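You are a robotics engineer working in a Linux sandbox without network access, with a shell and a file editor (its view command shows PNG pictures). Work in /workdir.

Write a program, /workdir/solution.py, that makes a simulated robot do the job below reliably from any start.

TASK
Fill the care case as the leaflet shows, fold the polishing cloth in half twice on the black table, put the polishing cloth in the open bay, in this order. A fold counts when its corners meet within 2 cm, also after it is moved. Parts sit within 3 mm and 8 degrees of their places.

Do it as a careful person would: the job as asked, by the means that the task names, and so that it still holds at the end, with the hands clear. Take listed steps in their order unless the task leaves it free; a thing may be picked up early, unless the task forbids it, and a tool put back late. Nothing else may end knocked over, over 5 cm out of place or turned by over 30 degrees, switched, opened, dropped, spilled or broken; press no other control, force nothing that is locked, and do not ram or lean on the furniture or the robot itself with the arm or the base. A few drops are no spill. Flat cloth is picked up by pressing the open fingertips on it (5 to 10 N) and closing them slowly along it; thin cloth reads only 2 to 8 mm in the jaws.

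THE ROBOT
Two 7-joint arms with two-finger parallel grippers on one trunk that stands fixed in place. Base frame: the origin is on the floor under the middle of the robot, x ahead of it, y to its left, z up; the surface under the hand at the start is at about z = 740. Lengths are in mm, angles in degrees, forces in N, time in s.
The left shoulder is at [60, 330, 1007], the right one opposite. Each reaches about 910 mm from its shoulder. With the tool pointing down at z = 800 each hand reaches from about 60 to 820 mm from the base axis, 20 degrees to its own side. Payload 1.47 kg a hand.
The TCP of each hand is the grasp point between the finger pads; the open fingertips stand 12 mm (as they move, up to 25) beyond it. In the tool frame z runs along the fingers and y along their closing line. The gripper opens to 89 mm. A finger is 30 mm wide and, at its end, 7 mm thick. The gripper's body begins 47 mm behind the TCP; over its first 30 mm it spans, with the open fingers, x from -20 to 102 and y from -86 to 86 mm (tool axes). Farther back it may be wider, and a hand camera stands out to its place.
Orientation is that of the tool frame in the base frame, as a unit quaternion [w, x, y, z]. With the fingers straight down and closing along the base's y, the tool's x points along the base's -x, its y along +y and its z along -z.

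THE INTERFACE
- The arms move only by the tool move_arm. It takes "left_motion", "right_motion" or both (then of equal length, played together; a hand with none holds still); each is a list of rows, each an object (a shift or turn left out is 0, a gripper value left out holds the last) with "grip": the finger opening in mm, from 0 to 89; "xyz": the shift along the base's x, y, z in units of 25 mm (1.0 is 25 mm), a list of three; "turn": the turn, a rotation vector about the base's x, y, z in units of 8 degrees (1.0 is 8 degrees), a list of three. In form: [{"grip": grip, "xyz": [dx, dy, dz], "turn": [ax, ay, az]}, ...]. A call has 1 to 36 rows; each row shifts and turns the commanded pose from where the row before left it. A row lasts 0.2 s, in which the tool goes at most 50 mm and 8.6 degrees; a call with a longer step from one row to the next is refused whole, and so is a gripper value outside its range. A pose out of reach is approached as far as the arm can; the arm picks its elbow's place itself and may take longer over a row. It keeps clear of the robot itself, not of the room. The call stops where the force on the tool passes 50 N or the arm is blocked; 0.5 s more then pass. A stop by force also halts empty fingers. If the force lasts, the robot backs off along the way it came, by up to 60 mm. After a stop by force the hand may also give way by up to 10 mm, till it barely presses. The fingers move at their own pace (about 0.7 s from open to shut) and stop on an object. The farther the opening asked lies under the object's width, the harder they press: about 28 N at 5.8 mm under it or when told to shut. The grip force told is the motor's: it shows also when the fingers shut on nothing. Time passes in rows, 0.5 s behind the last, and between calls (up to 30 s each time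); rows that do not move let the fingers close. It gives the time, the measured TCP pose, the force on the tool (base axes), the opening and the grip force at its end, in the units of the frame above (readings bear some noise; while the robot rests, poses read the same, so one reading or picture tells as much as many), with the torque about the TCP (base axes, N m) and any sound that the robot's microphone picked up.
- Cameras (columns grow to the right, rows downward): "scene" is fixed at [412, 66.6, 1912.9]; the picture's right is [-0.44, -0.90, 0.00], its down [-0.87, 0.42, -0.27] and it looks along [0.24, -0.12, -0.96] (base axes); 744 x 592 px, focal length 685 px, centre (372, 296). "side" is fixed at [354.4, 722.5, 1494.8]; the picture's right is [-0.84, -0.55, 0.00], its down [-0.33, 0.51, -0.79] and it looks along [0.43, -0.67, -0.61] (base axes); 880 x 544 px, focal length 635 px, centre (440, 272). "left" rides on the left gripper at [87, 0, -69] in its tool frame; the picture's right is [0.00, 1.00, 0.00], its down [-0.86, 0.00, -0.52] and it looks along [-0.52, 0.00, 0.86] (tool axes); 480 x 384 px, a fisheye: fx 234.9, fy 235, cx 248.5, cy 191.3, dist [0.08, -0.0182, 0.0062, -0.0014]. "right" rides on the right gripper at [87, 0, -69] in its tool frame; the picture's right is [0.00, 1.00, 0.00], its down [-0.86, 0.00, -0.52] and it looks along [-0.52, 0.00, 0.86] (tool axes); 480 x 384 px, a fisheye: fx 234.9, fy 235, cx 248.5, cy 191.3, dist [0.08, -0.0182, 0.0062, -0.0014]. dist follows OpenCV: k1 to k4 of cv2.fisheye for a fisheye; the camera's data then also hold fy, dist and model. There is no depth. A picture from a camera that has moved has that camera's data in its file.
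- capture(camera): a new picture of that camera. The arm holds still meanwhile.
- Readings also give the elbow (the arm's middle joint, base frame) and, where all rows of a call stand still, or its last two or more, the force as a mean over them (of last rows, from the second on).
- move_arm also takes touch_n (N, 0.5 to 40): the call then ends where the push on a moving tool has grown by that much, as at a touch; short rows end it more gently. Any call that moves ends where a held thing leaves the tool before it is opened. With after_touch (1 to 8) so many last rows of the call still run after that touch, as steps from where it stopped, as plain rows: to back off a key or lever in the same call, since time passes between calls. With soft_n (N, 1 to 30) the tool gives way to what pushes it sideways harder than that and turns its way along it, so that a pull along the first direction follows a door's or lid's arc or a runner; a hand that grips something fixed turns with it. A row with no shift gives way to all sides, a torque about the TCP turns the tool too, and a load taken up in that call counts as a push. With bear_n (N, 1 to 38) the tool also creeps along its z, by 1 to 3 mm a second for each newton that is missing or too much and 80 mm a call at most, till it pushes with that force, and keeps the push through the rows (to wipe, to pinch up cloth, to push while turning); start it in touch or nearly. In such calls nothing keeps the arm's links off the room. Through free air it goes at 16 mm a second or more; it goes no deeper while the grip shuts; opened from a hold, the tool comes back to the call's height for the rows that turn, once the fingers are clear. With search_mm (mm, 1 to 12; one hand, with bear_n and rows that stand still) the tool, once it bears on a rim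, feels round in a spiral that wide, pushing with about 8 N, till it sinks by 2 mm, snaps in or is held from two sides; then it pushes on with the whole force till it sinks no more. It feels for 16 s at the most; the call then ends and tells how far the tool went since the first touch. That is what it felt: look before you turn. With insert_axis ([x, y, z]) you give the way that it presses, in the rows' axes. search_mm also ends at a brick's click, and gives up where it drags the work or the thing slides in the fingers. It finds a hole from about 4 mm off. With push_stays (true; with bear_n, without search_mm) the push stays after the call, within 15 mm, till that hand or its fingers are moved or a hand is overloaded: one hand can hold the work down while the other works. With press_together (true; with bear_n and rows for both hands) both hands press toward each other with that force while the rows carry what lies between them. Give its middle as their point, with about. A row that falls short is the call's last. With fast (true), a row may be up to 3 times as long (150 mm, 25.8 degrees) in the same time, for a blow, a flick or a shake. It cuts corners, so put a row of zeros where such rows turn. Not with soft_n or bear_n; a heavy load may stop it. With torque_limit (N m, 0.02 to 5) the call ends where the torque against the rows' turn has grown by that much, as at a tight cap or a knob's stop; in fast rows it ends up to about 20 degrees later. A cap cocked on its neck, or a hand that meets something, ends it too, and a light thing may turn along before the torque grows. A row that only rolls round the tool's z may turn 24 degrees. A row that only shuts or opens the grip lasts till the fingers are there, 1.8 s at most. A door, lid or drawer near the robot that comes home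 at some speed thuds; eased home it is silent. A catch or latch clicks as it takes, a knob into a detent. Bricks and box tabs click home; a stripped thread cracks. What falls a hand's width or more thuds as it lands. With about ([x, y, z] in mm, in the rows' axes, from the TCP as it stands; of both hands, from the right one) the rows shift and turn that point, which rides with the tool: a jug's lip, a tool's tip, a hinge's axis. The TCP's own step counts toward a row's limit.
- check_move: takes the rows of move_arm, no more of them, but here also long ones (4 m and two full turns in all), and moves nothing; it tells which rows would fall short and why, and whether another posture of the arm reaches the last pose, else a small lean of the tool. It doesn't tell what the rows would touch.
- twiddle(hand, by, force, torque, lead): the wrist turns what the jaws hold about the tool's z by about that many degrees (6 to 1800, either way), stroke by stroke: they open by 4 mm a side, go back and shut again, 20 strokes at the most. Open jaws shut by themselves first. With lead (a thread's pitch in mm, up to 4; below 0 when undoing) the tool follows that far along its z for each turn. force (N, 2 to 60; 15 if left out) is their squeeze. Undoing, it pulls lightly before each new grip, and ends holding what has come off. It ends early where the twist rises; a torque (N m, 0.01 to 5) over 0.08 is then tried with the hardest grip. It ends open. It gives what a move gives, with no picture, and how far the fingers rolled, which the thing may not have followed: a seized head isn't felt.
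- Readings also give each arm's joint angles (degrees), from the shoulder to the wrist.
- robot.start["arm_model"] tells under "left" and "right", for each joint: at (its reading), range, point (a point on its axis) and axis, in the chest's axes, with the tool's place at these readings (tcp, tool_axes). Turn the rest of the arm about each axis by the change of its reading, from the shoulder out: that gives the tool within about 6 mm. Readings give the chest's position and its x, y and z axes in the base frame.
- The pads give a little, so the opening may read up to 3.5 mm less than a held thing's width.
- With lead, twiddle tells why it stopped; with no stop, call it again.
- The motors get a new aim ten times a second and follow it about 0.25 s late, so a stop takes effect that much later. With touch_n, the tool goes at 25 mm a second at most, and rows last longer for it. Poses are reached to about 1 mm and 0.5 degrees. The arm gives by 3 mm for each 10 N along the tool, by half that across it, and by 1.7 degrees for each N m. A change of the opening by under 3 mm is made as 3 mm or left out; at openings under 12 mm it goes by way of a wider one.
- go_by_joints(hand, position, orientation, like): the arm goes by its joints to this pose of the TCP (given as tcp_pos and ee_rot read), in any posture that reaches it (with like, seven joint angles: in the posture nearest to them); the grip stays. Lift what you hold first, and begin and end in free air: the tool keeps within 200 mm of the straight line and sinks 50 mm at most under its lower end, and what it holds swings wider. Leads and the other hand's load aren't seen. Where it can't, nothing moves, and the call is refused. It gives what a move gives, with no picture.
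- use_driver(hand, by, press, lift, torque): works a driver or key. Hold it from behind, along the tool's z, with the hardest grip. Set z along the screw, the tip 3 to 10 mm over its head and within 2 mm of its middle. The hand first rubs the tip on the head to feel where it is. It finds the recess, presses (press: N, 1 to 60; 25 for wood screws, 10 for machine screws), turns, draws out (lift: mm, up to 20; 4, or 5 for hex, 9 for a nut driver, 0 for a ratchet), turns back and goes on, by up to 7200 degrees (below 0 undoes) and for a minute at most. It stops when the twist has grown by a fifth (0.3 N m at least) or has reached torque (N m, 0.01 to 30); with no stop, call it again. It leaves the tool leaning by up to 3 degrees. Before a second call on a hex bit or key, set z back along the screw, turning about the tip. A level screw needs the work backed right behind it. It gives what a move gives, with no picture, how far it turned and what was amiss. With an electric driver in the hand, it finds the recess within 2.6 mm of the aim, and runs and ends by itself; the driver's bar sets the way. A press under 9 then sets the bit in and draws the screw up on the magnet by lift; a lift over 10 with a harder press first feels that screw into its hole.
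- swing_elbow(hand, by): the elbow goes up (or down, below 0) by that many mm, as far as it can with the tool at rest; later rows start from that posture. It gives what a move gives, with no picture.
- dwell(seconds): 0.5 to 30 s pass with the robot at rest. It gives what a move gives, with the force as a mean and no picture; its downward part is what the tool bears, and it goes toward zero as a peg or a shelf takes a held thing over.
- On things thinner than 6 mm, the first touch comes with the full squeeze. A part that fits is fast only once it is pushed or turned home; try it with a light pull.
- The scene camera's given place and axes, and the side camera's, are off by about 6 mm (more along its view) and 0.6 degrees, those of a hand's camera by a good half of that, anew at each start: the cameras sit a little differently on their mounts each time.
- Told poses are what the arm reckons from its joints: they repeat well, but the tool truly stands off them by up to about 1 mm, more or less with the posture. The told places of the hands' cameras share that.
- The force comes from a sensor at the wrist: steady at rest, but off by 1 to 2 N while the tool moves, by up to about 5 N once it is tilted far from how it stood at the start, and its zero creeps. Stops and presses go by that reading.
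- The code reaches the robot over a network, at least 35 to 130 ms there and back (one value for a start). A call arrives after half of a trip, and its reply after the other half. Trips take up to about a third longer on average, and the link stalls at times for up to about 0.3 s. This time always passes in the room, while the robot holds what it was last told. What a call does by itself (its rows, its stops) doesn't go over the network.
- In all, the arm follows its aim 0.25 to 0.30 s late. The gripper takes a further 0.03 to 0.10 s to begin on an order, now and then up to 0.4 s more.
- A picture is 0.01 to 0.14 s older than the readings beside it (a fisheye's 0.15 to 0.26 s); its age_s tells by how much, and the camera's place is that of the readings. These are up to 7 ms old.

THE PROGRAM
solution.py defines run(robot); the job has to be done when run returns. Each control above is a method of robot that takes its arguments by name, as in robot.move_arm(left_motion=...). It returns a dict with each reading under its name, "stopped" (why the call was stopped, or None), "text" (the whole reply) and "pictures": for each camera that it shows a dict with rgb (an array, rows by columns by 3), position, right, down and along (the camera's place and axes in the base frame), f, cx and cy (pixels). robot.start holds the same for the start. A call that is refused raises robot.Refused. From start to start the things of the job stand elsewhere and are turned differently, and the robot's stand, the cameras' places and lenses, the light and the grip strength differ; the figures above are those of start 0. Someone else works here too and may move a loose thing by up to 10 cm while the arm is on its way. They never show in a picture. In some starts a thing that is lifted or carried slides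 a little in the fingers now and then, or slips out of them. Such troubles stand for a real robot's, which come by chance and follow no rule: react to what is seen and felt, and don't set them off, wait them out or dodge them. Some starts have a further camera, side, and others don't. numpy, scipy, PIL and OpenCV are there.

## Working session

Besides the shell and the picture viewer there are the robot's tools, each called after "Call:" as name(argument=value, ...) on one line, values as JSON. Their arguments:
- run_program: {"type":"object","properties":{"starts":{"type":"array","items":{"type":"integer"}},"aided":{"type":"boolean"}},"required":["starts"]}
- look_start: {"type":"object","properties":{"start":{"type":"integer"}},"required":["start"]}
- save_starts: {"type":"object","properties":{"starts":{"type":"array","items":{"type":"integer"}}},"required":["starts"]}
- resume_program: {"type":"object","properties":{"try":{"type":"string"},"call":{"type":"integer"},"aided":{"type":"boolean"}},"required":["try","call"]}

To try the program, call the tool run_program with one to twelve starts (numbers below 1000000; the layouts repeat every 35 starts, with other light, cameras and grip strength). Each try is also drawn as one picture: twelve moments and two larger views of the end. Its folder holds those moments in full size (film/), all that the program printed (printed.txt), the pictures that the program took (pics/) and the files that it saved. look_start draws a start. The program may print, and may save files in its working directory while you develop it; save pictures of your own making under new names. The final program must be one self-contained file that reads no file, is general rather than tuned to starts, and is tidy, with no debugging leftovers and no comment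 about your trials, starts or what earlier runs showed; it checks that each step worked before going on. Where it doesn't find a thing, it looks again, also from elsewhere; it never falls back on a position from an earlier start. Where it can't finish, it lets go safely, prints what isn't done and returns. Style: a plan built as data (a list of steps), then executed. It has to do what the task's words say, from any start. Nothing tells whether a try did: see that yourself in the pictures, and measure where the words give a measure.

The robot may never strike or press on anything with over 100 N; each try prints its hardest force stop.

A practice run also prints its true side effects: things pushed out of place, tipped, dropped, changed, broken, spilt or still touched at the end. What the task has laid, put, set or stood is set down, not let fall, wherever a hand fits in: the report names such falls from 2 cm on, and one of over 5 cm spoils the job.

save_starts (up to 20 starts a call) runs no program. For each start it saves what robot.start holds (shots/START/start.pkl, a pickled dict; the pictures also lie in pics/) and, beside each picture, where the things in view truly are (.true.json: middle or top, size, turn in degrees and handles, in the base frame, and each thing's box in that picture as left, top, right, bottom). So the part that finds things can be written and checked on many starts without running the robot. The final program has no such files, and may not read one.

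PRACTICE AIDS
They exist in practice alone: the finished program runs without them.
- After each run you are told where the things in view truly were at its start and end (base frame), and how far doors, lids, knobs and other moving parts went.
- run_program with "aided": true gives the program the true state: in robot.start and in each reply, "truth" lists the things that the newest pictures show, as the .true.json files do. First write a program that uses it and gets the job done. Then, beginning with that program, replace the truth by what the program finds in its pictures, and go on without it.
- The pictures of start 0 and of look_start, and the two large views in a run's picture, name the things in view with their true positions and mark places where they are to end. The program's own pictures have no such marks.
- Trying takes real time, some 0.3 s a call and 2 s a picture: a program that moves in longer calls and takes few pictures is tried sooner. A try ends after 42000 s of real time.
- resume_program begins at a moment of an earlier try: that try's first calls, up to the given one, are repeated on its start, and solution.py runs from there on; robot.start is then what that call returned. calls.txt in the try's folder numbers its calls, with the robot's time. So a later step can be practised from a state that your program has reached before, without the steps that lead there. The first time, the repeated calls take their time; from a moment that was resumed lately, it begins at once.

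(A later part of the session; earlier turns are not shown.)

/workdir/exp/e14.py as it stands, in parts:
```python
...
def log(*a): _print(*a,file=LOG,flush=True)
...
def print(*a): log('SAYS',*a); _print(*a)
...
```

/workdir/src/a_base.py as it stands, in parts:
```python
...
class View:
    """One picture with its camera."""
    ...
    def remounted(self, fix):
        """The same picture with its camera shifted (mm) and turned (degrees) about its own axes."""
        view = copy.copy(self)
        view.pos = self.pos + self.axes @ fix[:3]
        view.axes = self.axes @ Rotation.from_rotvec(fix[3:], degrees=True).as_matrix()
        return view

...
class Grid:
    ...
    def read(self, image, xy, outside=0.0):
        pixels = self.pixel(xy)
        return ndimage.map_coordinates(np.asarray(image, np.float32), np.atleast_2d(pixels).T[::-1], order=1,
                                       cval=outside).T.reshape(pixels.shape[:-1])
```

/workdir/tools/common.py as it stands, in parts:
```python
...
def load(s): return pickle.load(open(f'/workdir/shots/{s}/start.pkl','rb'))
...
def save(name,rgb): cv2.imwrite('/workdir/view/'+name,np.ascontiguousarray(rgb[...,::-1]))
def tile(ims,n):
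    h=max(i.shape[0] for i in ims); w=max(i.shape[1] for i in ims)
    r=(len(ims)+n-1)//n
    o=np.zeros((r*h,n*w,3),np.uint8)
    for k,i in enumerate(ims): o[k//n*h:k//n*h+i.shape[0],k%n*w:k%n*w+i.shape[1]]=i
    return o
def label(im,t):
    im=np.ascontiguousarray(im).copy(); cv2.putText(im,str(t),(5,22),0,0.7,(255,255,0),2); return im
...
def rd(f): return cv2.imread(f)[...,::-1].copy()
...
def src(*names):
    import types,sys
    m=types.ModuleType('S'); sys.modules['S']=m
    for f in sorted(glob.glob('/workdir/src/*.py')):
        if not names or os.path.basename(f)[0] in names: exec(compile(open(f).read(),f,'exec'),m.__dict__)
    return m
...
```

```bash
cd /workdir; cat src/c_sight2.py
```

```text
# ---------------------------------------------------------------- seeing the parts

@dataclass(frozen=True)
class Paint:
    """Tones are logarithms against the table's: of brightness, of red over green and of green over blue."""
    sideways: tuple
    upward: tuple
    spread: tuple

    def density(self, tones, facing_up):
        """How likely these tones are on a face that looks up (1), sideways (0) or any way (None)."""
        low, high = np.array(self.sideways), np.array(self.upward)
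        middle = low + (high - low) * (0.5 if facing_up is None else facing_up)
        spread = np.hypot(self.spread, (high - low) * (0.4 if facing_up is None else 0.0)).astype(np.float32)
        off = (tones - middle.astype(np.float32)) / spread
        return (1.0 + (off * off).sum(-1) / 6.0) ** -4.5 / (14.0 * spread.prod())


WHITE = Paint((0.55, 0.04, 0.11), (1.33, -0.01, 0.03), (0.28, 0.04, 0.06))
STEEL = Paint((0.25, 0.01, 0.05), (0.95, 0.0, 0.03), (0.4, 0.035, 0.06))
BLACK = Paint((-1.05, 0.08, 0.16), (0.0, 0.0, 0.0), (0.3, 0.08, 0.1))
BLUE = Paint((-0.35, -0.4, -0.5), (0.12, -0.41, -0.54), (0.3, 0.12, 0.12))
BROWN = Paint((-0.95, 0.5, 0.4), (-0.58, 0.49, 0.44), (0.33, 0.14, 0.15))
BRASS = Paint((-0.73, 0.33, 0.85), (0.89, 0.18, 0.71), (0.3, 0.1, 0.27))
LIME = Paint((0.7, -0.09, 1.1), (1.3, -0.11, 0.95), (0.2, 0.04, 0.3))
AMBER = Paint((0.2, 0.2, 1.15), (0.9, 0.17, 1.3), (0.3, 0.06, 0.4))
GREEN = Paint((0.0, -0.72, 0.56), (0.85, -0.52, 0.34), (0.3, 0.17, 0.13))
LEAST_LIKENESS, SURE_LIKENESS = 0.4, 0.55


@dataclass(frozen=True)
class Placement:
    """Where a part's middle is and how it is turned; its own z points to its top."""
    pos: np.ndarray
    rot: Rotation

    @property
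    def up(self):
        return self.rot.apply([0.0, 0.0, 1.0])

    @property
    def tilt(self):
        return float(np.degrees(np.arccos(np.clip(self.up[2], -1.0, 1.0))))

    def to_room(self, local):
        return self.pos + local @ self.rot.as_matrix().T

    def nudged(self, by):
        return Placement(self.pos + by[:3], Rotation.from_rotvec(by[3:], degrees=True) * self.rot)


@dataclass(frozen=True)
class Part:
    """A part as a stack of painted bands (from and to a height, from and to a half width), with its pocket."""
    name: str
    pocket: tuple
    bands: tuple
    grip_height: float
    long: float = 0.0
    most_pitch: float = 30.0

    @property
    def height(self):
        return max(band[1] for band in self.bands)

    @property
    def paints(self):
        return {band[4] for band in self.bands} - {BLACK}

    @cached_property
    def half(self):
        radius = max(band[2] for band in self.bands)
        return np.array([self.long or radius, radius])

    def ring(self, height, radius, count=24):
        ways = heading(np.arange(count) * 360.0 / count).T
        if self.long:
            ways = ways / np.abs(ways).max(1, keepdims=True)
        return at(ways * (self.half + radius - self.half[1]), height - self.height / 2)

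    @cached_property
    def hulls(self):
        return np.array([np.concatenate([self.ring(z0, r0), self.ring(z1, r1)]) for z0, z1, r0, r1, _ in self.bands])

    @cached_property
    def skin(self):
        return np.concatenate([self.ring(z0 + share * (z1 - z0), r0 + share * (r1 - r0), 32) for z0, z1, r0, r1, _ in self.bands
                               for share in np.linspace(0.0, 1.0, 2 + int((z1 - z0) / 10.0))])

    def resting(self, xy, level, yaw=0.0, tilt=0.0):
        """The part on a level support: upright, on its side or upside down."""
        rot = Rotation.from_euler("xz", [tilt, yaw], degrees=True)
        return Placement(at(xy, level - rot.apply(self.skin)[:, 2].min()), rot)

    def seated(self, case):
        return self.resting(case.to_room(self.pocket), FLOOR_Z, case.yaw)


# In the order of the leaflet, each with its pocket's place in the case.
PARTS = [
    Part("wash bottle", (-70.0, 130.0), ((0, 22, 17, 17, BLUE), (22, 65, 17, 17, WHITE), (65, 68, 17, 17, BLUE),
                                         (68, 78, 17, 11, BLUE), (78, 97.9, 11, 11, WHITE),
                                         (97.9, 98, 11, 11, WHITE)), 44.0),
    Part("drops vial", (-79.8, 66.2), ((0, 14, 11, 11, BROWN), (14, 38, 11, 11, WHITE), (38, 42, 11, 11, BROWN),
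                                       (42, 48, 11, 8, BROWN), (48, 59.9, 9, 9, BLACK),
                                       (59.9, 60, 9, 9, BLACK)), 26.0),
    Part("bubble level", (0.0, 130.0), ((0, 31.8, 21, 21, BRASS), (31.8, 31.9, 20.5, 20.5, BRASS),
                                        (31.9, 32, 17, 17, LIME)), 19.0),
    Part("singles adapter", (70.0, 130.0), ((0, 22, 19, 19, STEEL), (22, 27, 19, 11, STEEL), (27, 37.8, 11, 11, STEEL),
                                            (37.8, 37.9, 10.5, 10.5, STEEL), (37.9, 38, 3.5, 3.5, BLACK)), 28.0,
         most_pitch=16.0),
    Part("putty pot", (78.0, 66.2), ((0, 6, 14, 14, WHITE), (6, 24, 14, 14, AMBER), (24, 39.9, 14, 14, WHITE),
                                     (39.9, 40, 14, 14, WHITE)), 27.0),
    Part("groove brush", (0.0, 66.2), ((0, 10, 12, 12, BLACK), (10, 37.9, 13, 13, GREEN),
                                       (37.9, 38, 12, 12, GREEN)), 26.0, long=40.0)]


class Sight:
    """A picture in tones."""

    def __init__(self, view):
        self.view = view
        self.colours = cv2.GaussianBlur(tinted(view), (0, 0), 0.6) + 0.05
        red, green, blue = cv2.split(np.log(self.colours))
        self.tones = cv2.merge([green, red - green, green - blue])


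def commonness(tones, sample):
    """How common each of these tones is among those of a sample."""
    steps = np.array([0.14, 0.045, 0.07], np.float32)
    cells, some = (np.clip(t / steps + [20.0, 24.0, 14.0], 0.0, 39.0) for t in (tones, sample))
    counts = np.bincount(np.round(some).astype(int) @ [1600, 40, 1], minlength=40 ** 3).reshape(40, 40, 40)
    counts = ndimage.gaussian_filter(counts.astype(np.float32), 0.8, truncate=3.0)
    return ndimage.map_coordinates(counts, np.moveaxis(cells, -1, 0), order=1) / max(len(sample), 1) / steps.prod() + 0.1


def against_table(tones, sample):
    """Tones and a sample of their surroundings, both measured from the table's tone in that sample."""
    table = sample[(np.abs(sample - [0.0, 0.0, 0.02]) < [0.8, 0.12, 0.16]).all(-1)]
    base = np.median(table, 0) if len(table) > 0.1 * len(sample) + 10 else np.zeros(3, np.float32)
    return tones - base, sample - base


def evidence(part, upright, tones, sample):
    """For each band of a part and each tone: how much that tone speaks for the band and against the surroundings."""
    tones, sample = against_table(tones, sample)
    usual = commonness(tones, sample)
    ratios = [paint.density(tones, float(r0 > r1 or z1 - z0 < 1.0) if upright else None) / usual
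              for z0, z1, r0, r1, paint in part.bands]
    return np.array([np.log((0.7 if band[4] is BLACK else 0.2) + np.minimum(ratio, 20.0))
                     for band, ratio in zip(part.bands, ratios)], np.float32)


class Window:
    """The piece of a picture about a part, enlarged to so many mm to the pixel."""

    def __init__(self, sight, part, placement, play, cell):
        self.part, self.view, self.cell = part, sight.view, cell
        self.zoom = norm(placement.pos - self.view.pos) / self.view.focal[0] / cell
        radius = np.hypot(part.half[0], part.height / 2)
        self.side = side = int(2.0 * (radius + play + 6.0) / cell)
        middle = self.view.project(placement.pos)
        self.corner = middle - side / 2 / self.zoom
        pixels = (self.corner + np.stack(np.indices((side, side))[::-1], -1) / self.zoom).astype(np.float32)
        ring = middle + heading(np.arange(0.0, 360.0, 3.0)).T * np.linspace(
            radius + 4.0, radius + 34.0, 12)[:, None, None] / cell / self.zoom
        tones, around, colours = (cv2.remap(image, where.astype(np.float32), None, cv2.INTER_LINEAR).reshape(-1, 3)
                                  for image, where in ((sight.tones, pixels), (sight.tones, ring), (sight.colours, pixels)))
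        self.shown = self.view.open_at(pixels).ravel()
        self.shades = np.sqrt(colours)
        self.evidence = evidence(part, placement.tilt < 20.0, tones, around[self.view.open_at(ring).ravel()]) * self.shown

    def draw(self, placement):
        """For each pixel the number of the band that covers it, from 1 on."""
        part = self.part
        pixels = (self.view.project(placement.to_room(part.hulls)) - self.corner) * self.zoom
        eye = (self.view.pos - placement.pos) @ placement.up + part.height / 2
        drawn = np.zeros((self.side, self.side), np.uint8)
        for i in np.argsort([-max(band[0] - eye, eye - band[1]) for band in part.bands]):
            cv2.fillConvexPoly(drawn, cv2.convexHull((pixels[i] * 16).astype(np.int32)), int(i) + 1, shift=4)
        return drawn

    def weigh(self, placement):
        """For each pixel that the part covers, its band and its evidence."""
        drawn = self.draw(placement).ravel()
        covered = np.flatnonzero(drawn)
        return drawn[covered] - 1, self.evidence[drawn[covered] - 1, covered]

    def score(self, placement):
        """The evidence for the part at this placement, over all of its area."""
        return float(self.weigh(placement)[1].sum()) * self.cell ** 2

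    def slide(self, placement):
        """The best score that a level shift within the window gives, and the shifted placement."""
        drawn = self.draw(placement)
        left, top, width, height = cv2.boundingRect(drawn)
        shape = drawn[top:top + height, left:left + width]
        scores = sum(cv2.matchTemplate(layer.reshape(drawn.shape), (shape == i + 1).astype(np.float32), cv2.TM_CCORR)
                     for i, layer in enumerate(self.evidence))
        _, best, _, corner = cv2.minMaxLoc(scores)
        pixel = self.view.project(placement.pos) + np.subtract(corner, [left, top]) / self.zoom
        return best * self.cell ** 2, replace(placement, pos=self.view.on_level(pixel, placement.pos[2]))

    def likeness(self, placement):
        """From 0 to 1: how much of each paint that can stand out does so."""
        bands, values = self.weigh(placement)
        patches = [values[np.array([band[4] is paint for band in self.part.bands])[bands]] for paint in self.part.paints]
        weights = np.array([len(patch) for patch in patches]) ** 0.5
        shares = [np.clip(patch / 2.0, 0.0, 1.0).sum() / max(len(patch), 1) for patch in patches]
        return float(np.exp(np.log(np.maximum(shares, 0.02)) @ weights / weights.sum())) if weights.any() else 0.0

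    def contrast(self, placement):
        """How much of the picture's variation the part's bands and a halo around them account for."""
        drawn = self.draw(placement)
        covered = np.flatnonzero(cv2.dilate(drawn, disc(4.0 / self.cell)))
        bands, shades = drawn.ravel()[covered], self.shades[covered]
        sizes = np.maximum(np.bincount(bands), 1)
        within = (shades ** 2).sum() - sum((np.bincount(bands, shade) ** 2 / sizes).sum() for shade in shades.T)
        return -within / max(len(covered), 1)


@dataclass(frozen=True)
class Find:
    score: float
    likeness: float
    placement: Placement


def climb(score, placement, freedoms, steps):
    """Shift and turn a placement along these freedoms, in ever smaller steps, while its score rises."""
    best = score(placement)
    for step in steps:
        for _ in range(6):
            before = best
            for nudge in np.diag([1.0, 1.0, 1.0, 1.5, 1.5, 1.5])[list(freedoms)] * step:
                for tried in (placement.nudged(nudge), placement.nudged(-nudge)):
                    value = score(tried)
                    if value > best:
                        best, placement = value, tried
                        break
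            if best == before:
                break
    return best, placement


def level_freedoms(part, placement):
    return (0, 1, 5) if part.long or 20.0 < placement.tilt < 160.0 else (0, 1)


def settle(sight, part, guess):
    """Fit a part near a guess, at the height and tilt of that guess."""
    window = Window(sight, part, guess, 4.0, 1.3)
    score, placement = climb(window.score, guess, level_freedoms(part, guess), (3.0, 1.2))
    return Find(score, window.likeness(placement), placement)


def sharpen(sight, part, placement):
    """Fit the edges of a part that has been found to within a millimetre or two."""
    window = Window(sight, part, placement, 3.0, 0.4)
    return climb(window.contrast, placement, level_freedoms(part, placement), (0.8, 0.4, 0.2))[1]


def likely_spots(sight, room, part, tilt, grid):
    """The places of a grid at which a picture shows the part's paints, the likeliest first."""
    middles = at(grid.xy, part.resting([0.0, 0.0], TABLE_Z, 0.0, tilt).pos[2])
    tones, shown = sight.view.sample(middles, sight.tones), sight.view.shows(middles)
    hints = np.maximum(evidence(part, tilt == 0.0, tones, tones[shown]), 0.0) * shown
    spread = (part.half.sum() + part.height / 4) / 4.0 / grid.cell
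    layers = [hints[[band[4] is paint for band in part.bands]].max(0) for paint in part.paints]
    hints = sum(np.sqrt(np.maximum(cv2.GaussianBlur(layer, (0, 0), spread) - cv2.GaussianBlur(layer, (0, 0), 2.5 * spread), 0.0))
                for layer in layers)
    hints *= 0.2 + cv2.GaussianBlur((np.abs(tones) < [0.8, 0.12, 0.16]).all(-1).astype(np.float32), (0, 0), 30.0 / grid.cell)
    peaks = (hints == ndimage.maximum_filter(hints, 7)) & (hints > 0.05) & shown & (room.inside(grid.xy) > 0.0)
    spots = middles[peaks][np.argsort(-hints[peaks])]
    return spots[room.off_leaflet(np.linspace(spots, sight.view.pos, 60)).min(0, initial=99.0) > 0.0][:10, :2]


def find_near(sight, room, part, tilt, xy, play=14.0):
    """The best fit of a part that rests about this place at this tilt."""
    yaws = range(0, 360, 20) if tilt == 90.0 else range(0, 180, 15) if part.long else [0.0]
    guesses = [part.resting(xy, room.support(xy, part), yaw, tilt) for yaw in yaws]
    window = Window(sight, part, guesses[0], play + part.long / 2, 1.8)
    return settle(sight, part, max(map(window.slide, guesses), key=lambda slid: slid[0])[1])


def spot_parts(sight, room, tilts, known, grid):
    """Each part that a picture shows on a grid, at one of its tilts; of two that claim one spot, the likelier gets it."""
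    claims = [(Find(np.inf, 1.0, placement), part) for part, placement in known.items()]
    claims += [(find_near(sight, room, part, tilt, xy), part) for part, own in tilts.items() for tilt in own
               for xy in likely_spots(sight, room, part, tilt, grid)]
    found, taken = {}, []
    for find, part in sorted(claims, key=lambda claim: -claim[0].score * claim[0].likeness):
        shape = cv2.convexHull(sight.view.project(find.placement.to_room(part.skin)).astype(np.float32))
        free = all(cv2.intersectConvexConvex(shape, other)[0] < 0.4 * min(area(shape), area(other)) for other in taken)
        if find.likeness > LEAST_LIKENESS and part not in found and free:
            found[part] = find
            taken.append(shape)
    return {part: find for part, find in found.items() if part not in known}


def cross_bearings(sights, part, placements):
    """Where a part stands that has been fitted in several pictures; each tells its bearing better than its distance."""
    fits = [sharpen(sight, part, placement) for sight, placement in zip(sights, placements)]
    sideways = [across(unit((fit.pos - sight.view.pos)[:2])) for sight, fit in zip(sights, fits)]
    weights = [np.outer(way, way) + 0.04 * np.eye(2) for way in sideways]
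    xy = np.linalg.solve(sum(weights), sum(weight @ fit.pos[:2] for weight, fit in zip(weights, fits)))
    return replace(fits[-1], pos=at(xy, fits[-1].pos[2]))


def fit_level(sights, part, guess):
    """Fit a part in several pictures, at the height and tilt of a guess."""
    windows = [Window(sight, part, guess, 8.0, 1.0) for sight in sights]
    score, placement = climb(lambda tried: np.mean([window.score(tried) for window in windows]), guess,
                             level_freedoms(part, guess), (3.0, 1.2, 0.5))
    return Find(score, np.mean([window.likeness(placement) for window in windows]), placement)


def triangulate(sights, part, guesses):
    """Fit a part whose height and tilt are not known in several pictures; the shading of its faces tells how it is turned."""
    ray = np.append(unit(sights[0].view.pos - guesses[0].pos), np.zeros(3))
    middle = Placement(guesses[0].pos, Rotation.from_euler("x", 90.0, degrees=True))
    windows = [Window(sight, part, middle.nudged(20.0 * ray), 45.0, 1.2) for sight in sights]

    def score(tried):
        return np.mean([window.score(tried) for window in windows])

    def merit(tried):
        return score(tried) / (1e-3 - np.mean([window.contrast(tried) for window in windows])) ** 0.3

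    starts = [climb(score, max((guess.nudged(rise * ray) for rise in range(-24, 72, 4)), key=score), range(3), (3.0, 1.5))[1]
              for guess in guesses]
    centre = max(starts, key=score).pos
    turned = [Placement(centre, Rotation.from_euler("xz", [tilt, yaw], degrees=True))
              for tilt in (20, 45, 70, 95, 130, 160) for yaw in range(0, 360, 30)]
    starts += sorted(turned, key=merit, reverse=True)[:7]
    best = max((climb(merit, start, range(6), (4.0, 2.0, 1.0)) for start in starts), key=lambda fit: fit[0])[1]
    if not part.long:
        best = Placement(best.pos, Rotation.from_euler("xz", [best.tilt, bearing(best.up) + 90.0], degrees=True))
    level = max(guesses, key=merit)
    best = best if merit(best) > 1.08 * merit(level) else level
    return Find(score(best), np.mean([window.likeness(best) for window in windows]), best)
```

```bash
cd /workdir/tools; cat > v10.py <<'E'
from common import *
import sys
S=src(); ims=[]
def ob(run,k):
    o=pickle.load(open(f'/workdir/runs/{run}/obs/{k:03d}.pkl','rb')); o['pic']['rgb']=rd(f'/workdir/runs/{run}/pics/'+o['file']); return o
if __name__=='__main__':
  for a in sys.argv[1:]:
    run,ks=a.split(':')
    for k in ks.split(','):
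        o=ob(run,int(k)); ims.append(label(((o['pic']['rgb']/255.)**.8*255).astype(np.uint8),f'{run[-3:]}:{k} {o["cam"]} {o["tag"]}'))
  save('a.png',tile(ims,3))
E
grep -n -E "pic|MEASURE" ../runs/028_start222/log.txt | sed -n '52,72p'; grep -n -E "pic|MEASURE" ../runs/028_start248/log.txt | sed -n '52,80p'; python v10.py 028_start219:55,56,57,60,64,68
```

```text
243:  pic 42 left measure
244:MEASURE groove brush left True [550.1, 115.1, 753.0] tilt 90
248:  pic 43 right measure
250:  pic 44 right measure
251:MEASURE groove brush right True [541.5, 124.9, 753.0] tilt 90
255:  pic 45 left measure
257:  pic 46 left measure
258:MEASURE groove brush left True [550.7, 114.9, 753.0] tilt 90
262:  pic 47 right measure
264:  pic 48 right measure
265:MEASURE groove brush right True [540.6, 125.4, 753.0] tilt 90
269:  pic 49 left measure
271:  pic 50 left measure
272:MEASURE groove brush left True [550.7, 114.5, 753.0] tilt 90
280:  pic 51 right measure
282:  pic 52 right measure
283:MEASURE groove brush right True [540.6, 124.5, 753.0] tilt 90
287:  pic 53 left measure
289:  pic 54 left measure
290:MEASURE groove brush left True [550.7, 113.9, 753.0] tilt 90
294:  pic 55 right measure
279:MEASURE groove brush right True [422.7, 169.3, 753.0] tilt 90
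298:  pic 42 right measure
300:  pic 43 right measure
301:MEASURE groove brush right True [377.4, 239.5, 753.0] tilt 90
305:  pic 44 left measure
307:  pic 45 left measure
308:MEASURE groove brush left True [390.4, 233.2, 753.0] tilt 90
327:  pic 46 right measure
329:  pic 47 right measure
330:MEASURE groove brush right True [362.8, 235.6, 753.0] tilt 90
334:  pic 48 left measure
336:  pic 49 left measure
337:MEASURE groove brush left True [378.7, 240.9, 753.0] tilt 90
341:  pic 50 right measure
343:  pic 51 right measure
344:MEASURE groove brush right True [362.8, 236.0, 753.0] tilt 90
348:  pic 52 left measure
350:  pic 53 left measure
351:MEASURE groove brush left True [379.2, 241.0, 753.0] tilt 90
355:  pic 54 right measure
357:  pic 55 right measure
358:MEASURE groove brush right True [362.3, 235.7, 753.0] tilt 90
362:  pic 56 left measure
364:  pic 57 left measure
365:MEASURE groove brush left True [379.1, 240.6, 753.0] tilt 90
373:  pic 58 right measure
375:  pic 59 right measure
376:MEASURE groove brush right True [362.6, 236.1, 753.0] tilt 90
380:  pic 60 left measure
```

View /workdir/view/a.png

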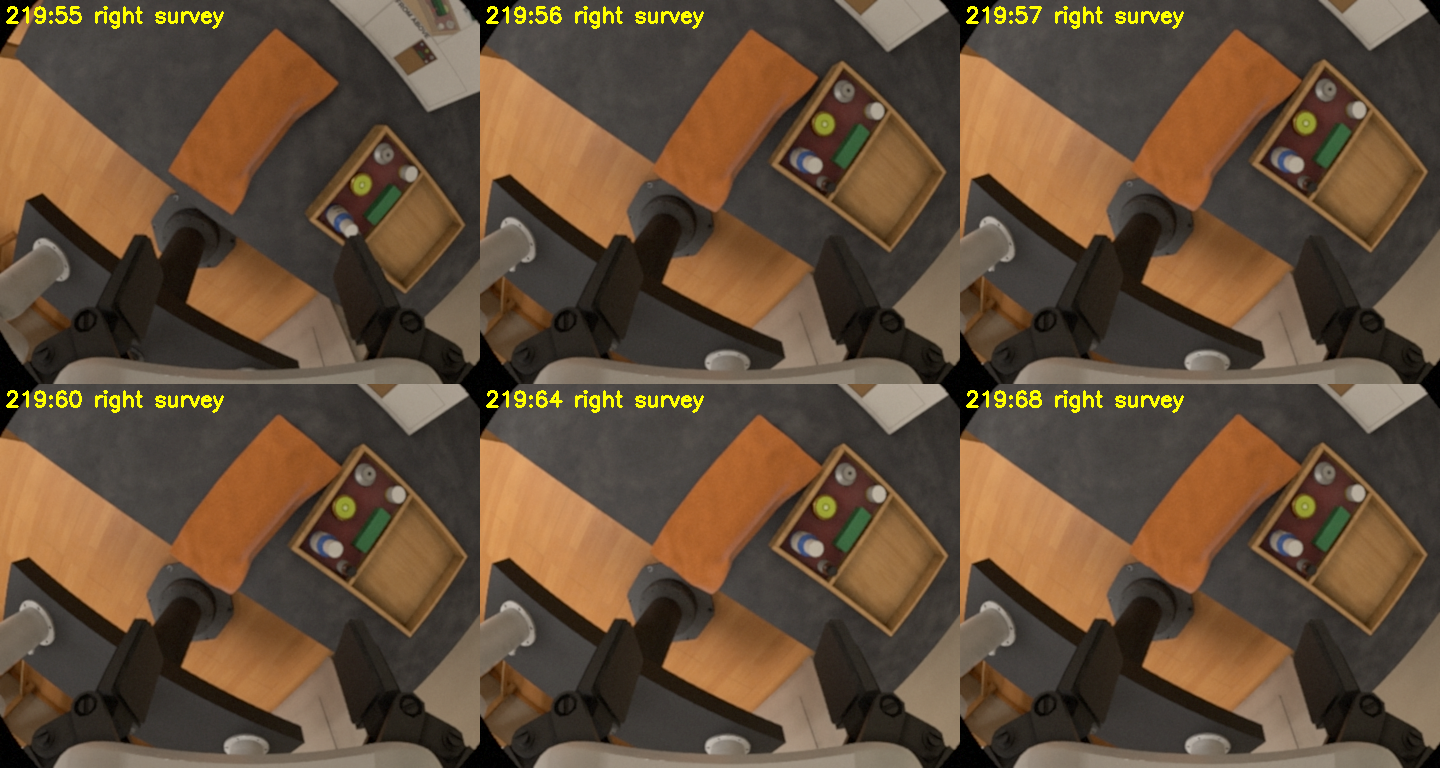

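```bash
cd /workdir/tools; cat > t_219.py <<'E'
from v10 import *
run='028_start219'
import re
print([l for l in open(f'/workdir/runs/{run}/log.txt') if l.startswith('CASE')])
print(open('/workdir/src/c_sight.py').read().count('class Room'))
lengths=None
for k in range(55,69):
    o=ob(run,k); v=S.View(o['pic']).remounted(o['mount'])
    if k==55: print(o['room'])
E
python t_219.py; cat ../src/c_sight.py
```

```text
['CASE [675.8, -227.8] 1.6 near 446.8\n']
1
{'near': np.float64(446.8189853459453), 'case': (array([ 675.55271268, -227.83928958]), np.float64(1.7050479008151123))}


# ---------------------------------------------------------------- seeing the room

TABLE_Z, FLOOR_Z, INSERT_Z, RIM_Z = 740.0, 748.0, 766.0, 780.0
CASE_HALF, BAY_HALF = np.array([108.0, 166.0]), np.array([100.0, 97.0])
CASE_WALL, DIVIDER_Y, BAY_Y, POCKET_PLAY = 8.0, 40.0, -61.0, 0.6
CLOTH = np.array([294.5, 315.0])
LEAFLET_HALF, LEAFLET_HEIGHT, LEAFLET_DEPTH = 220.0, 265.0, 195.0


@dataclass(frozen=True)
class Frame:
    """A place on the table and the bearing of its own x axis."""
    xy: np.ndarray
    yaw: float

    @property
    def axes(self):
        return np.array([heading(self.yaw), heading(self.yaw + 90.0)])

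    def to_room(self, local):
        local = np.asarray(local, float)
        return np.concatenate([self.xy + local[..., :2] @ self.axes, local[..., 2:]], -1)

    def to_local(self, points):
        points = np.asarray(points, float)
        return np.concatenate([(points[..., :2] - self.xy) @ self.axes.T, points[..., 2:]], -1)

    def outside(self, points, half):
        """How far points lie outside a rectangle about this frame; below zero inside it."""
        beyond = np.abs(self.to_local(points)[..., :2]) - half
        return np.linalg.norm(np.maximum(beyond, 0.0), axis=-1) + np.minimum(beyond.max(-1), 0.0)


@dataclass
class Room:
    """The table's edges, the foot line of the standing leaflet, and the case."""
    near: float
    right: float
    left: float
    leaflet: Frame = None
    case: Frame = None

    def grid(self, cell):
        return Grid([self.near + 300.0, (self.left + self.right) / 2], np.array([340.0, 660.0]), cell)

    def inside(self, xy):
        """How far points are from the nearest of the table's near and side edges."""
        return np.minimum(xy[..., 0] - self.near, np.minimum(xy[..., 1] - self.right, self.left - xy[..., 1]))

    def off_leaflet(self, points):
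        """How far points are from the leaflet, whose face leans back from its foot."""
        if self.leaflet is None:
            return np.full(points.shape[:-1], 999.0)
        deep, side, z = np.moveaxis(self.leaflet.to_local(points), -1, 0)
        front = (z - TABLE_Z) * LEAFLET_DEPTH / 2 / LEAFLET_HEIGHT - deep
        return np.max([front, np.abs(side) - LEAFLET_HALF, z - TABLE_Z - LEAFLET_HEIGHT], 0)

    def free(self, xy, margin=0.0):
        """Where the bare table top is."""
        return ((self.inside(xy) > margin) & (self.case.outside(xy, CASE_HALF) > margin)
                & (self.off_leaflet(at(xy, TABLE_Z)) > margin))

    def support(self, xy, part):
        """The height of what a part at this place rests on."""
        local = self.case.to_local(xy)
        if self.case.outside(xy, CASE_HALF) > 0.0:
            return TABLE_Z
        return FLOOR_Z if local[1] < DIVIDER_Y or norm(local - part.pocket) < 4.0 else INSERT_Z


def tinted(view):
    """The picture in multiples of the table's colour, which takes out the light and the camera's cast."""
    colours = view.sample(at(Grid([620.0, 0.0], np.array([300.0, 640.0]), 8.0).xy, TABLE_Z)).reshape(-1, 3)
    dull = (colours[:, 1] > 20) & (colours[:, 1] < 110) & (colours[:, 0] < 1.3 * colours[:, 1])
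    table = np.median(colours[dull], 0) if dull.sum() > 50 else [54.0, 49.0, 42.0]
    return (view.rgb / table).astype(np.float32)


def colour_masks(colours):
    red, green, blue = np.moveaxis(cv2.GaussianBlur(colours, (0, 0), 0.8) + 0.02, -1, 0)
    ruddy, warm = red / green, green / blue
    return {"table": (green > 0.45) & (green < 1.6) & (ruddy < 1.15) & (warm < 1.2),
            "paper": (green > 1.7) & (ruddy < 1.18) & (warm < 1.3),
            "wood": (green > 0.8) & (ruddy > 1.18) & (ruddy < 1.56) & (warm > 1.3),
            "insert": (red > 0.6) & (ruddy > 1.5) & (warm < 1.35),
            "cloth": (red > 1.0) & (ruddy > 1.56) & (warm > 1.45),
            "sheen": (red > 1.5) & (ruddy > 1.3) & (warm < 1.5),
            "surely cloth": (red > 1.0) & (ruddy > 1.6) & (warm > 1.7)}


def disc(radius):
    return cv2.getStructuringElement(cv2.MORPH_ELLIPSE, (2 * int(radius) + 1,) * 2)


def outlines(mask, grid, close=0.0, trim=0.0):
    """The outer outlines of a mask's patches in the room, counterclockwise and largest first."""
    mask = cv2.morphologyEx(mask.astype(np.uint8), cv2.MORPH_CLOSE, disc(close / grid.cell))
    mask = cv2.morphologyEx(mask, cv2.MORPH_OPEN, disc(trim / grid.cell))
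    found = cv2.findContours(mask, cv2.RETR_EXTERNAL, cv2.CHAIN_APPROX_NONE)[0]
    return [grid.place(c[:, 0]) for c in sorted(found, key=cv2.contourArea, reverse=True)]


def area(outline):
    return cv2.contourArea(outline.astype(np.float32))


def box_around(outline):
    """The smallest rectangle around an outline, as a frame and its half sizes."""
    centre, size, yaw = cv2.minAreaRect(outline.astype(np.float32))
    return Frame(np.array(centre), yaw), np.array(size) / 2


def find_room(view):
    """The table and the leaflet, as seen by a camera that overlooks them."""
    grid = Grid([600.0, 0.0], np.array([520.0, 840.0]), 4.0)
    masks = colour_masks(view.sample(at(grid.xy, TABLE_Z), tinted(view)))
    steps = (masks["table"][:-4] & masks["wood"][4:]).sum(1) * (grid.xy[2:-2, 0, 0] < 560.0)
    near = grid.xy[np.argmax(ndimage.uniform_filter1d(steps, 3)) + 2, 0, 0]
    tops = outlines(masks["table"] & (grid.xy[..., 0] > near), grid, close=8.0, trim=12.0)
    if steps.max() * grid.cell < 300.0 or not tops:
        raise Trouble("the table's edge is not in view")
    sides = np.concatenate([top[:, 1] for top in tops if area(top) >= 0.1 * area(tops[0])])
    return Room(near, sides.min(), sides.max(), find_leaflet(masks["paper"], grid, near))


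def find_leaflet(paper, grid, near):
    """The middle of the line at which the leaflet's paper rises from the table, or None."""
    paper = cv2.morphologyEx(cv2.morphologyEx(paper.astype(np.uint8), cv2.MORPH_CLOSE, disc(2)), cv2.MORPH_OPEN, disc(6))
    starts = grid.xy[:-1][(paper[:-1] > paper[1:])]
    starts = starts[(starts[:, 0] > near + 300.0) & (starts[:, 0] < near + 620.0)]
    lines = [(yaw, starts[np.abs((starts - start) @ heading(yaw)) < 6.0]) for yaw in range(-24, 25) for start in starts[::8]]
    yaw, foot = max(lines, key=lambda line: len(line[1]), default=(0.0, []))
    if len(foot) * grid.cell < 200.0:
        return None
    middle = np.median(foot, 0)
    foot = foot[np.linalg.norm(foot - middle, axis=1) < 1.2 * LEAFLET_HALF]
    return Frame((foot[np.argmin(foot[:, 1])] + foot[np.argmax(foot[:, 1])]) / 2, float(yaw))


def find_case(view, room):
    """Roughly where the case is; its y axis points from the open bay to the red insert."""
    grid = Grid([room.near + 330.0, 0.0], np.array([330.0, 800.0]), 3.0)
    masks = colour_masks(view.sample(at(grid.xy, RIM_Z), tinted(view)))
    on_table = (room.inside(grid.xy) > 20.0) & (room.off_leaflet(at(grid.xy, TABLE_Z)) > -20.0)
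    for outline in outlines((masks["wood"] | masks["insert"]) & on_table, grid, close=6.0, trim=9.0)[:3]:
        frame, half = box_around(outline)
        frame = Frame(frame.xy, frame.yaw + 90.0 * (half[0] > half[1]))
        insert = frame.to_local(grid.xy[masks["insert"] & (frame.outside(grid.xy, CASE_HALF) < 0.0)])
        if np.abs(np.sort(half) - CASE_HALF).max() < 16.0 and len(insert) > 300:
            return Frame(frame.xy, wrap(frame.yaw + 180.0 * (np.median(insert[:, 1]) < 0.0)))
    return None


def edge_pixels(view, image, points, normals, reach):
    """Along each normal, the pixel where the image rises most steeply, and how steeply."""
    offsets = np.linspace(-1.3 * reach, 1.3 * reach, 41)
    probes = points[:, None] + normals[:, None] * offsets[:, None]
    slopes = ndimage.gaussian_filter1d(view.sample(probes, image), 0.5 / (offsets[1] - offsets[0]) + 0.5, order=1)
    best = np.argmax(slopes[:, 4:-4], 1) + 4
    rows = np.arange(len(points))
    return view.project(probes[rows, best]), slopes[rows, best] / (offsets[1] - offsets[0])


def case_edges(parts):
    """Points on the edges of the rim and of these parts' pockets, with normals toward the wood or the insert."""
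    ways = [heading(a) for a in range(0, 360, 90)]
    edges = []

    def straight(centre, half, z, inward, kind):
        for way in ways:
            for share in np.linspace(-0.85, 0.85, 12):
                xy = centre + half * (way + share * across(way))
                edges.append([*xy, z, *(-way if inward else way), 0.0, kind])

    inner = CASE_HALF - CASE_WALL
    low = DIVIDER_Y + CASE_WALL / 2
    straight(np.zeros(2), CASE_HALF - 0.4, RIM_Z, True, 0)
    straight(np.array([0.0, (inner[1] + low) / 2]), np.array([inner[0], (inner[1] - low) / 2]) - 0.2, RIM_Z, False, 0)
    for part in parts:
        half = part.half + POCKET_PLAY
        if part.long:
            straight(part.pocket, half, INSERT_Z, False, 1)
        else:
            edges += [[*(part.pocket + half * heading(a)), INSERT_Z, *heading(a), 0.0, 1] for a in range(0, 360, 15)]
    edges = np.array(edges)
    return edges[:, :3], edges[:, 3:6], edges[:, 6] > 0


def slide_to_insert(view, case):
    """The case's frame, shifted to where its red insert shows in a near picture."""
    grid = Grid([0.0, 100.0], np.array([170.0, 130.0]), 2.0)
    red = colour_masks(view.sample(case.to_room(at(grid.xy, INSERT_Z + 6.0)), tinted(view)))["insert"]
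    cover = cv2.boxFilter(red.astype(np.float32), -1, (57, 99), borderType=cv2.BORDER_CONSTANT)
    best = grid.xy[cover >= 0.99 * cover.max()].mean(0)
    return Frame(case.to_room(best - [0.0, 101.0]), case.yaw)


def fit_case(views, case, missing, calibrate=False):
    """Fit the case's edges in hand pictures. Returns its frame, the camera's true mounting and the share seen."""
    points, normals, on_insert = case_edges(missing)
    pictures = [tinted(view) for view in views]
    looseness = np.array([3.0] * 3 + [0.35] * 3) * (1.0 if calibrate else 1e-3)

    def placed(state):
        frame = Frame(state[:2], state[2])
        return frame.to_room(points), at(normals[:, :2] @ frame.axes, 0.0)

    def misses(state, seen, spread):
        spots, ways = placed(state)
        off = np.concatenate([((view.remounted(state[3:]).on_level(pixels, spots[:, 2:]) - spots) * ways).sum(1)[clear]
                              for view, (pixels, clear) in zip(views, seen)])
        return np.concatenate([np.arctan(off / spread / 2.0) * 2.0 * spread, state[3:] / looseness])

    state = np.concatenate([case.xy, [case.yaw], np.zeros(6)])
    for reach in (10.0, 7.0, 4.0, 2.0, 2.0):
        seen = []
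        for view, colours in zip(views, pictures):
            wood, red = (edge_pixels(view.remounted(state[3:]), image, *placed(state), reach)
                         for image in (colours[..., 1].copy(), colours[..., 0] - colours[..., 1]))
            seen.append((np.where(on_insert[:, None], red[0], wood[0]), np.where(on_insert, red[1] > 0.04, wood[1] > 0.1)))
        fit = least_squares(misses, state, args=(seen, reach / 5.0))
        state = fit.x
    return Frame(state[:2], state[2]), state[3:], np.sum(np.abs(fit.fun[:-6]) < 0.6) / len(points) / len(views)


def find_near_edge(view, room, y):
    """Where the table's near edge stands against the bright floor about this y; the old value if it does not show."""
    grid = Grid([room.near, y], np.array([16.0, 240.0]), 0.5)
    places = at(grid.xy[:, ::8], TABLE_Z)
    colours = view.sample(places, tinted(view))
    inner, outer = colours[:8, :, 0].mean(0), colours[-8:, :, 0].mean(0)
    plain = view.shows(places).all(0) & colour_masks(colours)["table"][:12].all(0) & (outer > 1.8 * inner)
    if plain.sum() < 15:
        return room.near
    dark = np.clip((outer - colours[..., 0]) / np.maximum(outer - inner, 0.1), 0.0, 1.0)
    return float(grid.corner[0] - grid.cell * (np.median(dark[:, plain].sum(0)) - 0.5))


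def find_cloth(view, room, level=TABLE_Z + 3.0, cell=1.0):
    """The outline of the cloth, and whether all of it is in the picture."""
    grid = room.grid(cell)
    colours = view.sample(at(grid.xy, level), tinted(view))
    redness = colours[..., 0] - colours[..., 2]
    masks = colour_masks(colours)
    ahead, over_floor = grid.xy[:, 0, 0] - room.near, room.inside(grid.xy) < 4.0
    on_table = masks["cloth"] | masks["sheen"] & room.free(grid.xy, 14.0)
    overhang = masks["surely cloth"] & on_table[(ahead > 6.0) & (ahead < 12.0)].all(0)
    patches = outlines(np.where(over_floor, overhang, on_table), grid, close=3.0, trim=2.0)
    if not patches or area(patches[0]) < 4000.0:
        return None, False
    surely = np.zeros(grid.shape, np.uint8)
    cv2.fillPoly(surely, [np.round(grid.pixel(patches[0])).astype(np.int32)], 1)
    reach = disc(3.0 / cell + 1)
    fringe = (cv2.dilate(surely, reach) > 0) & (redness > np.maximum(0.5 * cv2.dilate(redness, reach), 0.4))
    outline = outlines(np.where(over_floor, surely, fringe | (cv2.erode(surely, reach) > 0)), grid, close=2.0)[0]
    return outline, bool(view.shows(at(outline, level)).all())


@dataclass(frozen=True)
class Corner:
    """A point of the cloth's outline, the way it points, and how much it looks like one of the cloth's own corners."""
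    xy: np.ndarray
    out: np.ndarray
    score: float
    along: int


def evenly(outline):
    """The outline, smoothed, with a point on each millimetre."""
    ring = ndimage.gaussian_filter1d(outline, 1.5, axis=0, mode="wrap")
    ring = np.vstack([ring, ring[:1]])
    gone = np.concatenate([[0.0], np.cumsum(np.linalg.norm(np.diff(ring, axis=0), axis=1))])
    return np.stack([np.interp(np.arange(gone[-1]), gone, ring[:, k]) for k in (0, 1)], -1)


def fitted_line(points):
    middle = points.mean(0)
    way = np.linalg.svd(points - middle, full_matrices=False)[2][0]
    return middle, way * np.sign(way @ (points[-1] - points[0]))


def crossing(*lines):
    return np.linalg.solve([across(way) for _, way in lines], [point @ across(way) for point, way in lines])


def sides_of(corners):
    return np.linalg.norm(corners - np.roll(corners, -1, 0), axis=1)


def diagonals_of(corners):
    return np.linalg.norm(corners[:2] - corners[2:], axis=1)


def misfit(corners, sizes):
    """How far the sides and diagonals between four corners are from those of the best fitting one of these rectangles."""
    return min(max(np.abs(sides_of(corners) - np.tile(size, 2)).max(), 0.7 * np.abs(diagonals_of(corners) - norm(size)).max())
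               for size in sizes)


class Sheet:
    """The cloth's outline in one picture, and its four outermost points from the near left one clockwise."""

    def __init__(self, view, outline):
        self.view, self.outline, self.ring = view, outline, evenly(outline)
        box = box_around(outline)[0]
        self.frame = Frame(box.xy, wrap(box.yaw, 90.0))
        self.tips = outline[np.argmax(self.frame.to_local(outline) @ [[-1, 1, 1, -1], [1, 1, -1, -1]], 0)]
        self.sides = sides_of(self.tips)
        self.cover = area(outline) / CLOTH.prod()
        moments = cv2.moments(outline.astype(np.float32))
        self.centre = np.array([moments["m10"], moments["m01"]]) / moments["m00"]

    def edge(self, k, begin, end):
        """The line along a part of the side that begins at tip k."""
        first, last = self.tips[k], self.tips[(k + 1) % 4]
        share = (self.ring - first) @ (last - first) / max(norm(last - first), 1.0) ** 2
        close = np.abs((self.ring - first) @ across(unit(last - first))) < 30.0
        points = self.ring[close & (share > begin) & (share < end)]
        if len(points) < 10:
            raise Trouble("the cloth has no straight sides")
        return fitted_line(points)

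    @cached_property
    def vertices(self):
        """Where the lines along the four sides meet, which is more exact than the tips of a rectangle."""
        lines = [self.edge(k, 0.1, 0.9) for k in range(4)]
        return np.array([crossing(lines[k - 1], lines[k]) for k in range(4)])

    @cached_property
    def whole_tips(self):
        """The tips, with small dog-ears made up for: such a crease stays in the cloth and does little harm."""
        try:
            sharp = np.array([crossing(self.edge(k - 1, 0.65, 0.93), self.edge(k, 0.07, 0.35)) for k in range(4)])
        except Trouble:
            return self.tips
        blunt = np.linalg.norm(sharp - self.tips, axis=1, keepdims=True)
        return np.where((blunt > 7.5) & (blunt < 17.0), self.tips + 0.75 * (sharp - self.tips), self.tips)

    @property
    def lacks(self):
        """What each side lacks of its length in the flat cloth."""
        return min((np.tile(size, 2) - sides_of(self.whole_tips) for size in (CLOTH, CLOTH[::-1])), key=norm)

    @property
    def shear(self):
        """By how much the diagonal from the near left corner is the longer one."""
        return np.subtract(*diagonals_of(self.whole_tips))

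    @property
    def slack(self):
        return np.abs(self.lacks).sum() + abs(self.shear) / 2

    @cached_property
    def shade(self):
        return np.log(cv2.GaussianBlur(tinted(self.view)[..., :2].sum(-1), (0, 0), 0.7) + 0.1)

    @cached_property
    def bends(self):
        back, on = self.ring - np.roll(self.ring, 14, 0), np.roll(self.ring, -14, 0) - self.ring
        return np.degrees(np.arctan2(back[:, 0] * on[:, 1] - back[:, 1] * on[:, 0], (back * on).sum(1)))

    def evenness(self, tip, ways):
        """One where the wedge between two ways from a point is evenly lit, as a single flat layer is."""
        steps = np.stack(np.meshgrid(*[np.arange(5.0, 50.0, 2.0)] * 2), -1)
        shades = self.view.sample(at(tip + steps @ ways, TABLE_Z + 3.0), self.shade)[steps.sum(-1) < 62.0]
        return np.exp(-max(np.subtract(*np.percentile(shades, [97, 3])) - 0.1, 0.0) / 0.35)

    def corners(self):
        """The outline's points; an own corner is square and sharp, has straight edges and lies in one even layer."""
        ring, corners = self.ring, []
        for i in np.flatnonzero((self.bends == ndimage.maximum_filter1d(self.bends, 25, mode="wrap")) & (self.bends > 30.0)):
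            sides = [np.take(ring, i + way * np.arange(5, 90), 0, mode="wrap") for way in (-1, 1)]
            lines = [fitted_line(side[:26]) for side in sides]
            ways = np.array([way for _, way in lines])
            angle = np.degrees(np.arccos(np.clip(ways[0] @ ways[1], -1.0, 1.0)))
            if not 20.0 < angle < 150.0 or not self.view.shows(at(ring[i], TABLE_Z)):
                continue
            strays = [np.abs((side - p) @ across(way)) > 2.0 + 0.08 * np.arange(len(side)) for side, (p, way) in zip(sides, lines)]
            runs = np.minimum([5.0 + np.argmax(np.append(stray, True)) for stray in strays], 80.0)
            tip = crossing(*lines)
            blunt = norm(tip - ring[i])
            score = (max(np.exp(-((angle - 90.0) / 25.0) ** 2), 0.35 * (angle < 90.0)) * np.prod(runs / 80.0) ** 0.6
                     * np.exp(-max(blunt - 3.5, 0.0) / 4.0) * self.evenness(tip, ways))
            corners.append(Corner(ring[i] + unit(tip - ring[i]) * min(blunt, 2.0), -unit(ways.sum(0)), score, i))
        return corners

    def hem_points(self, corner, way):
        """Places on the hem that runs counterclockwise (way 1) or clockwise from a corner, as if it ended there."""
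        index = (corner.along + way * np.arange(int(CLOTH.min()))) % len(self.ring)
        run = np.argmax(np.append(np.abs(self.bends[index[24:]]) > 22.0, True)) + 30
        for length in range(min(run, len(index) - 1), 150, -25):
            tip, back = self.ring[index[length]], unit(self.ring[index[length - 40]] - self.ring[index[length - 5]])
            ways = np.array([back, -way * across(back)])
            yield Corner(tip, -unit(ways.sum(0)), self.evenness(tip, ways) * (length / 300.0) ** 1.5, index[length])
```

```bash
cd /workdir/tools; python v10.py 028_start222:43,44,45,46 028_start248:46,47,48,49,44,45,42,43; cat ../src/d_bench.py
```

```text
# ---------------------------------------------------------------- the work place

INSERT_MIDDLE = np.array([0.0, 100.0, INSERT_Z])
CLEAR_Z = 865.0


def rim_points(case):
    """Points along the upper edges of the case's walls and of the divider."""
    edges = [np.linspace([-CASE_HALF[0], y], [CASE_HALF[0], y], 50) for y in DIVIDER_Y + np.array([-0.5, 0.5]) * CASE_WALL]
    for half in (CASE_HALF, CASE_HALF - CASE_WALL):
        corners = half * [[1, 1], [-1, 1], [-1, -1], [1, -1], [1, 1]]
        edges += [np.linspace(a, b, 70) for a, b in itertools.pairwise(corners)]
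    return case.to_room(at(np.concatenate(edges), RIM_Z))


def heap_points(outline):
    """Points over a heap of cloth with this outline, which rises toward its middle."""
    if outline is None:
        return np.zeros((0, 3))
    grid = Grid(box_around(outline)[0].xy, 320.0, 10.0)
    inside = cv2.fillPoly(np.zeros(grid.shape, np.uint8), [np.round(grid.pixel(outline)).astype(np.int32)], 1)
    depth = cv2.distanceTransform(inside, cv2.DIST_L2, 3) * grid.cell
    return at(grid.xy, TABLE_Z + np.minimum(1.3 * depth, 58.0))[inside > 0]


class Bench:
    """The robot at the table: what it knows of the room, and ways for the hands that keep clear of it."""

    def __init__(self, robot):
        self.body = Body(robot)
        self.room = None
        self.things = {}
        self.seated = []
        self.scene_error = np.zeros(3)

    @property
    def missing(self):
        return [part for part in PARTS if part not in self.seated]

    def overlook(self):
        self.body.park()
        view = self.body.look("scene")
        view.pos -= self.scene_error
        return view

    def find_case(self):
        """Find the case, and with it how the right hand's camera truly sits on its mount."""
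        body = self.body
        view = self.overlook()
        room = find_room(view)
        room.case = rough = find_case(view, room)
        if rough is None:
            raise Trouble("the case is not in view")
        body.mount["right"] = np.zeros(6)
        target = rough.to_room(INSERT_MIDDLE)
        views = [body.look_from("right", body.viewpoint("right", target, 270.0))]
        near = slide_to_insert(views[0], rough)
        target = near.to_room(INSERT_MIDDLE)
        for turn, distance in ((100.0, 240.0), (0.0, 215.0), (-100.0, 240.0)):
            views.append(body.look_from("right", body.viewpoint("right", target, distance,
                                                                body.outward("right", target) + turn)))
        case, mount, seen = fit_case(views, near, self.missing, calibrate=True)
        if seen < 0.35:
            raise Trouble("the case's edges do not fit its pictures")
        shift = case.xy - rough.xy
        room.near += shift[0]
        room.leaflet = room.leaflet and Frame(room.leaflet.xy + shift, room.leaflet.yaw)
        self.scene_error -= at(shift, 0.0)
        body.mount["right"], self.room = mount, room
        self.note_case(case)

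    def note_case(self, case):
        self.room.case, self.things["case"] = case, rim_points(case)
        for part in self.seated:
            self.things[part] = part.seated(case).to_room(part.skin)

    def follow_case(self, view, least_shift=0.0):
        """Fit the case in a picture of the right hand's; false if it is no longer about where it was."""
        before = self.room.case
        case, _, seen = fit_case([view], before, self.missing)
        if seen > 0.25 and norm(case.to_room(INSERT_MIDDLE) - before.to_room(INSERT_MIDDLE)) >= least_shift:
            self.note_case(case)
        return seen > 0.25

    def check_case(self):
        """Look at the case with the empty right hand, as it slides easily."""
        pose = self.body.viewpoint("right", self.room.case.to_room(INSERT_MIDDLE), 240.0)
        self.fly("right", pose, OPEN, rest=1)
        if not self.follow_case(self.body.look("right")):
            self.find_case()

    def clearance(self, pose, gap, but=()):
        """How near a hand at this pose comes to the leaflet or to any thing on the table."""
        points = np.concatenate([p for name, p in self.things.items() if name not in but])
        return min(hand_clearance(pose, gap, points), self.room.off_leaflet(hand_points(pose, gap)).min() - 15.0)

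    def stances(self, hand, tip, yaws, gap, most_lean=30):
        """The poses that set both fingertips down about a place, the least awkward first.

        The hand leans only about its closing line, so that both fingers stay equally low.
        """
        out = self.body.outward(hand, tip)
        choices = sorted((rank * 4.0 + abs(lean) + abs(wrap(yaw - out)) / 40.0, out + wrap(yaw - out), lean)
                         for rank, yaw in yaws for lean in range(-most_lean, most_lean + 1, 3))
        for _, yaw, lean in choices:
            pose = Pose.by_tip(tip, yaw, lean * heading(yaw), gap).raised(15.0 * np.sin(np.radians(abs(lean))))
            if (self.body.reaches(hand, pose) and self.body.spans(hand, pose.raised(25.0))
                    and self.clearance(pose, gap) > 3.0):
                yield pose

    def is_clear(self, way, gap):
        return all(self.clearance(a.toward(b, share), gap) > 8.0 for a, b in itertools.pairwise(way)
                   for share in np.linspace(0.05, 0.95, 16))

    def fly(self, hand, pose, gap, rest=0):
        """Take an empty hand to a pose above the things; by way of a safe height unless it is close by."""
        body = self.body
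        here = body.aim[hand]
        way = [pose]
        if norm(here.pos[:2] - pose.pos[:2]) > 60.0 or not self.is_clear([here, pose], OPEN):
            start, end = (body.lifted(hand, p, max(CLEAR_Z - p.tip()[2], 0.0)) for p in (here, pose))
            ways = [[start, start.toward(end, 0.5).shifted([-bow, 0.0, 0.0]), end] for bow in (0.0, 70.0, 140.0)]
            way = next((w for w in ways if self.is_clear(w, OPEN)), ways[0]) + way
        body.move({hand: way}, grip=gap, rest=rest)

    def approach(self, poses, gap, height=CLEAR_Z):
        """Bring the hands over these poses at a safe height, then straight down to just above them."""
        body = self.body
        body.rise(poses, height)
        body.move({h: [body.lifted(h, p, height - p.tip()[2]), p.raised(25.0)] for h, p in poses.items()}, grip=gap)
        body.move({h: p.raised(4.0) for h, p in poses.items()}, speed=80.0)
        for hand, pose in poses.items():
            body.trim(hand, pose.raised(4.0), 1.5)
```

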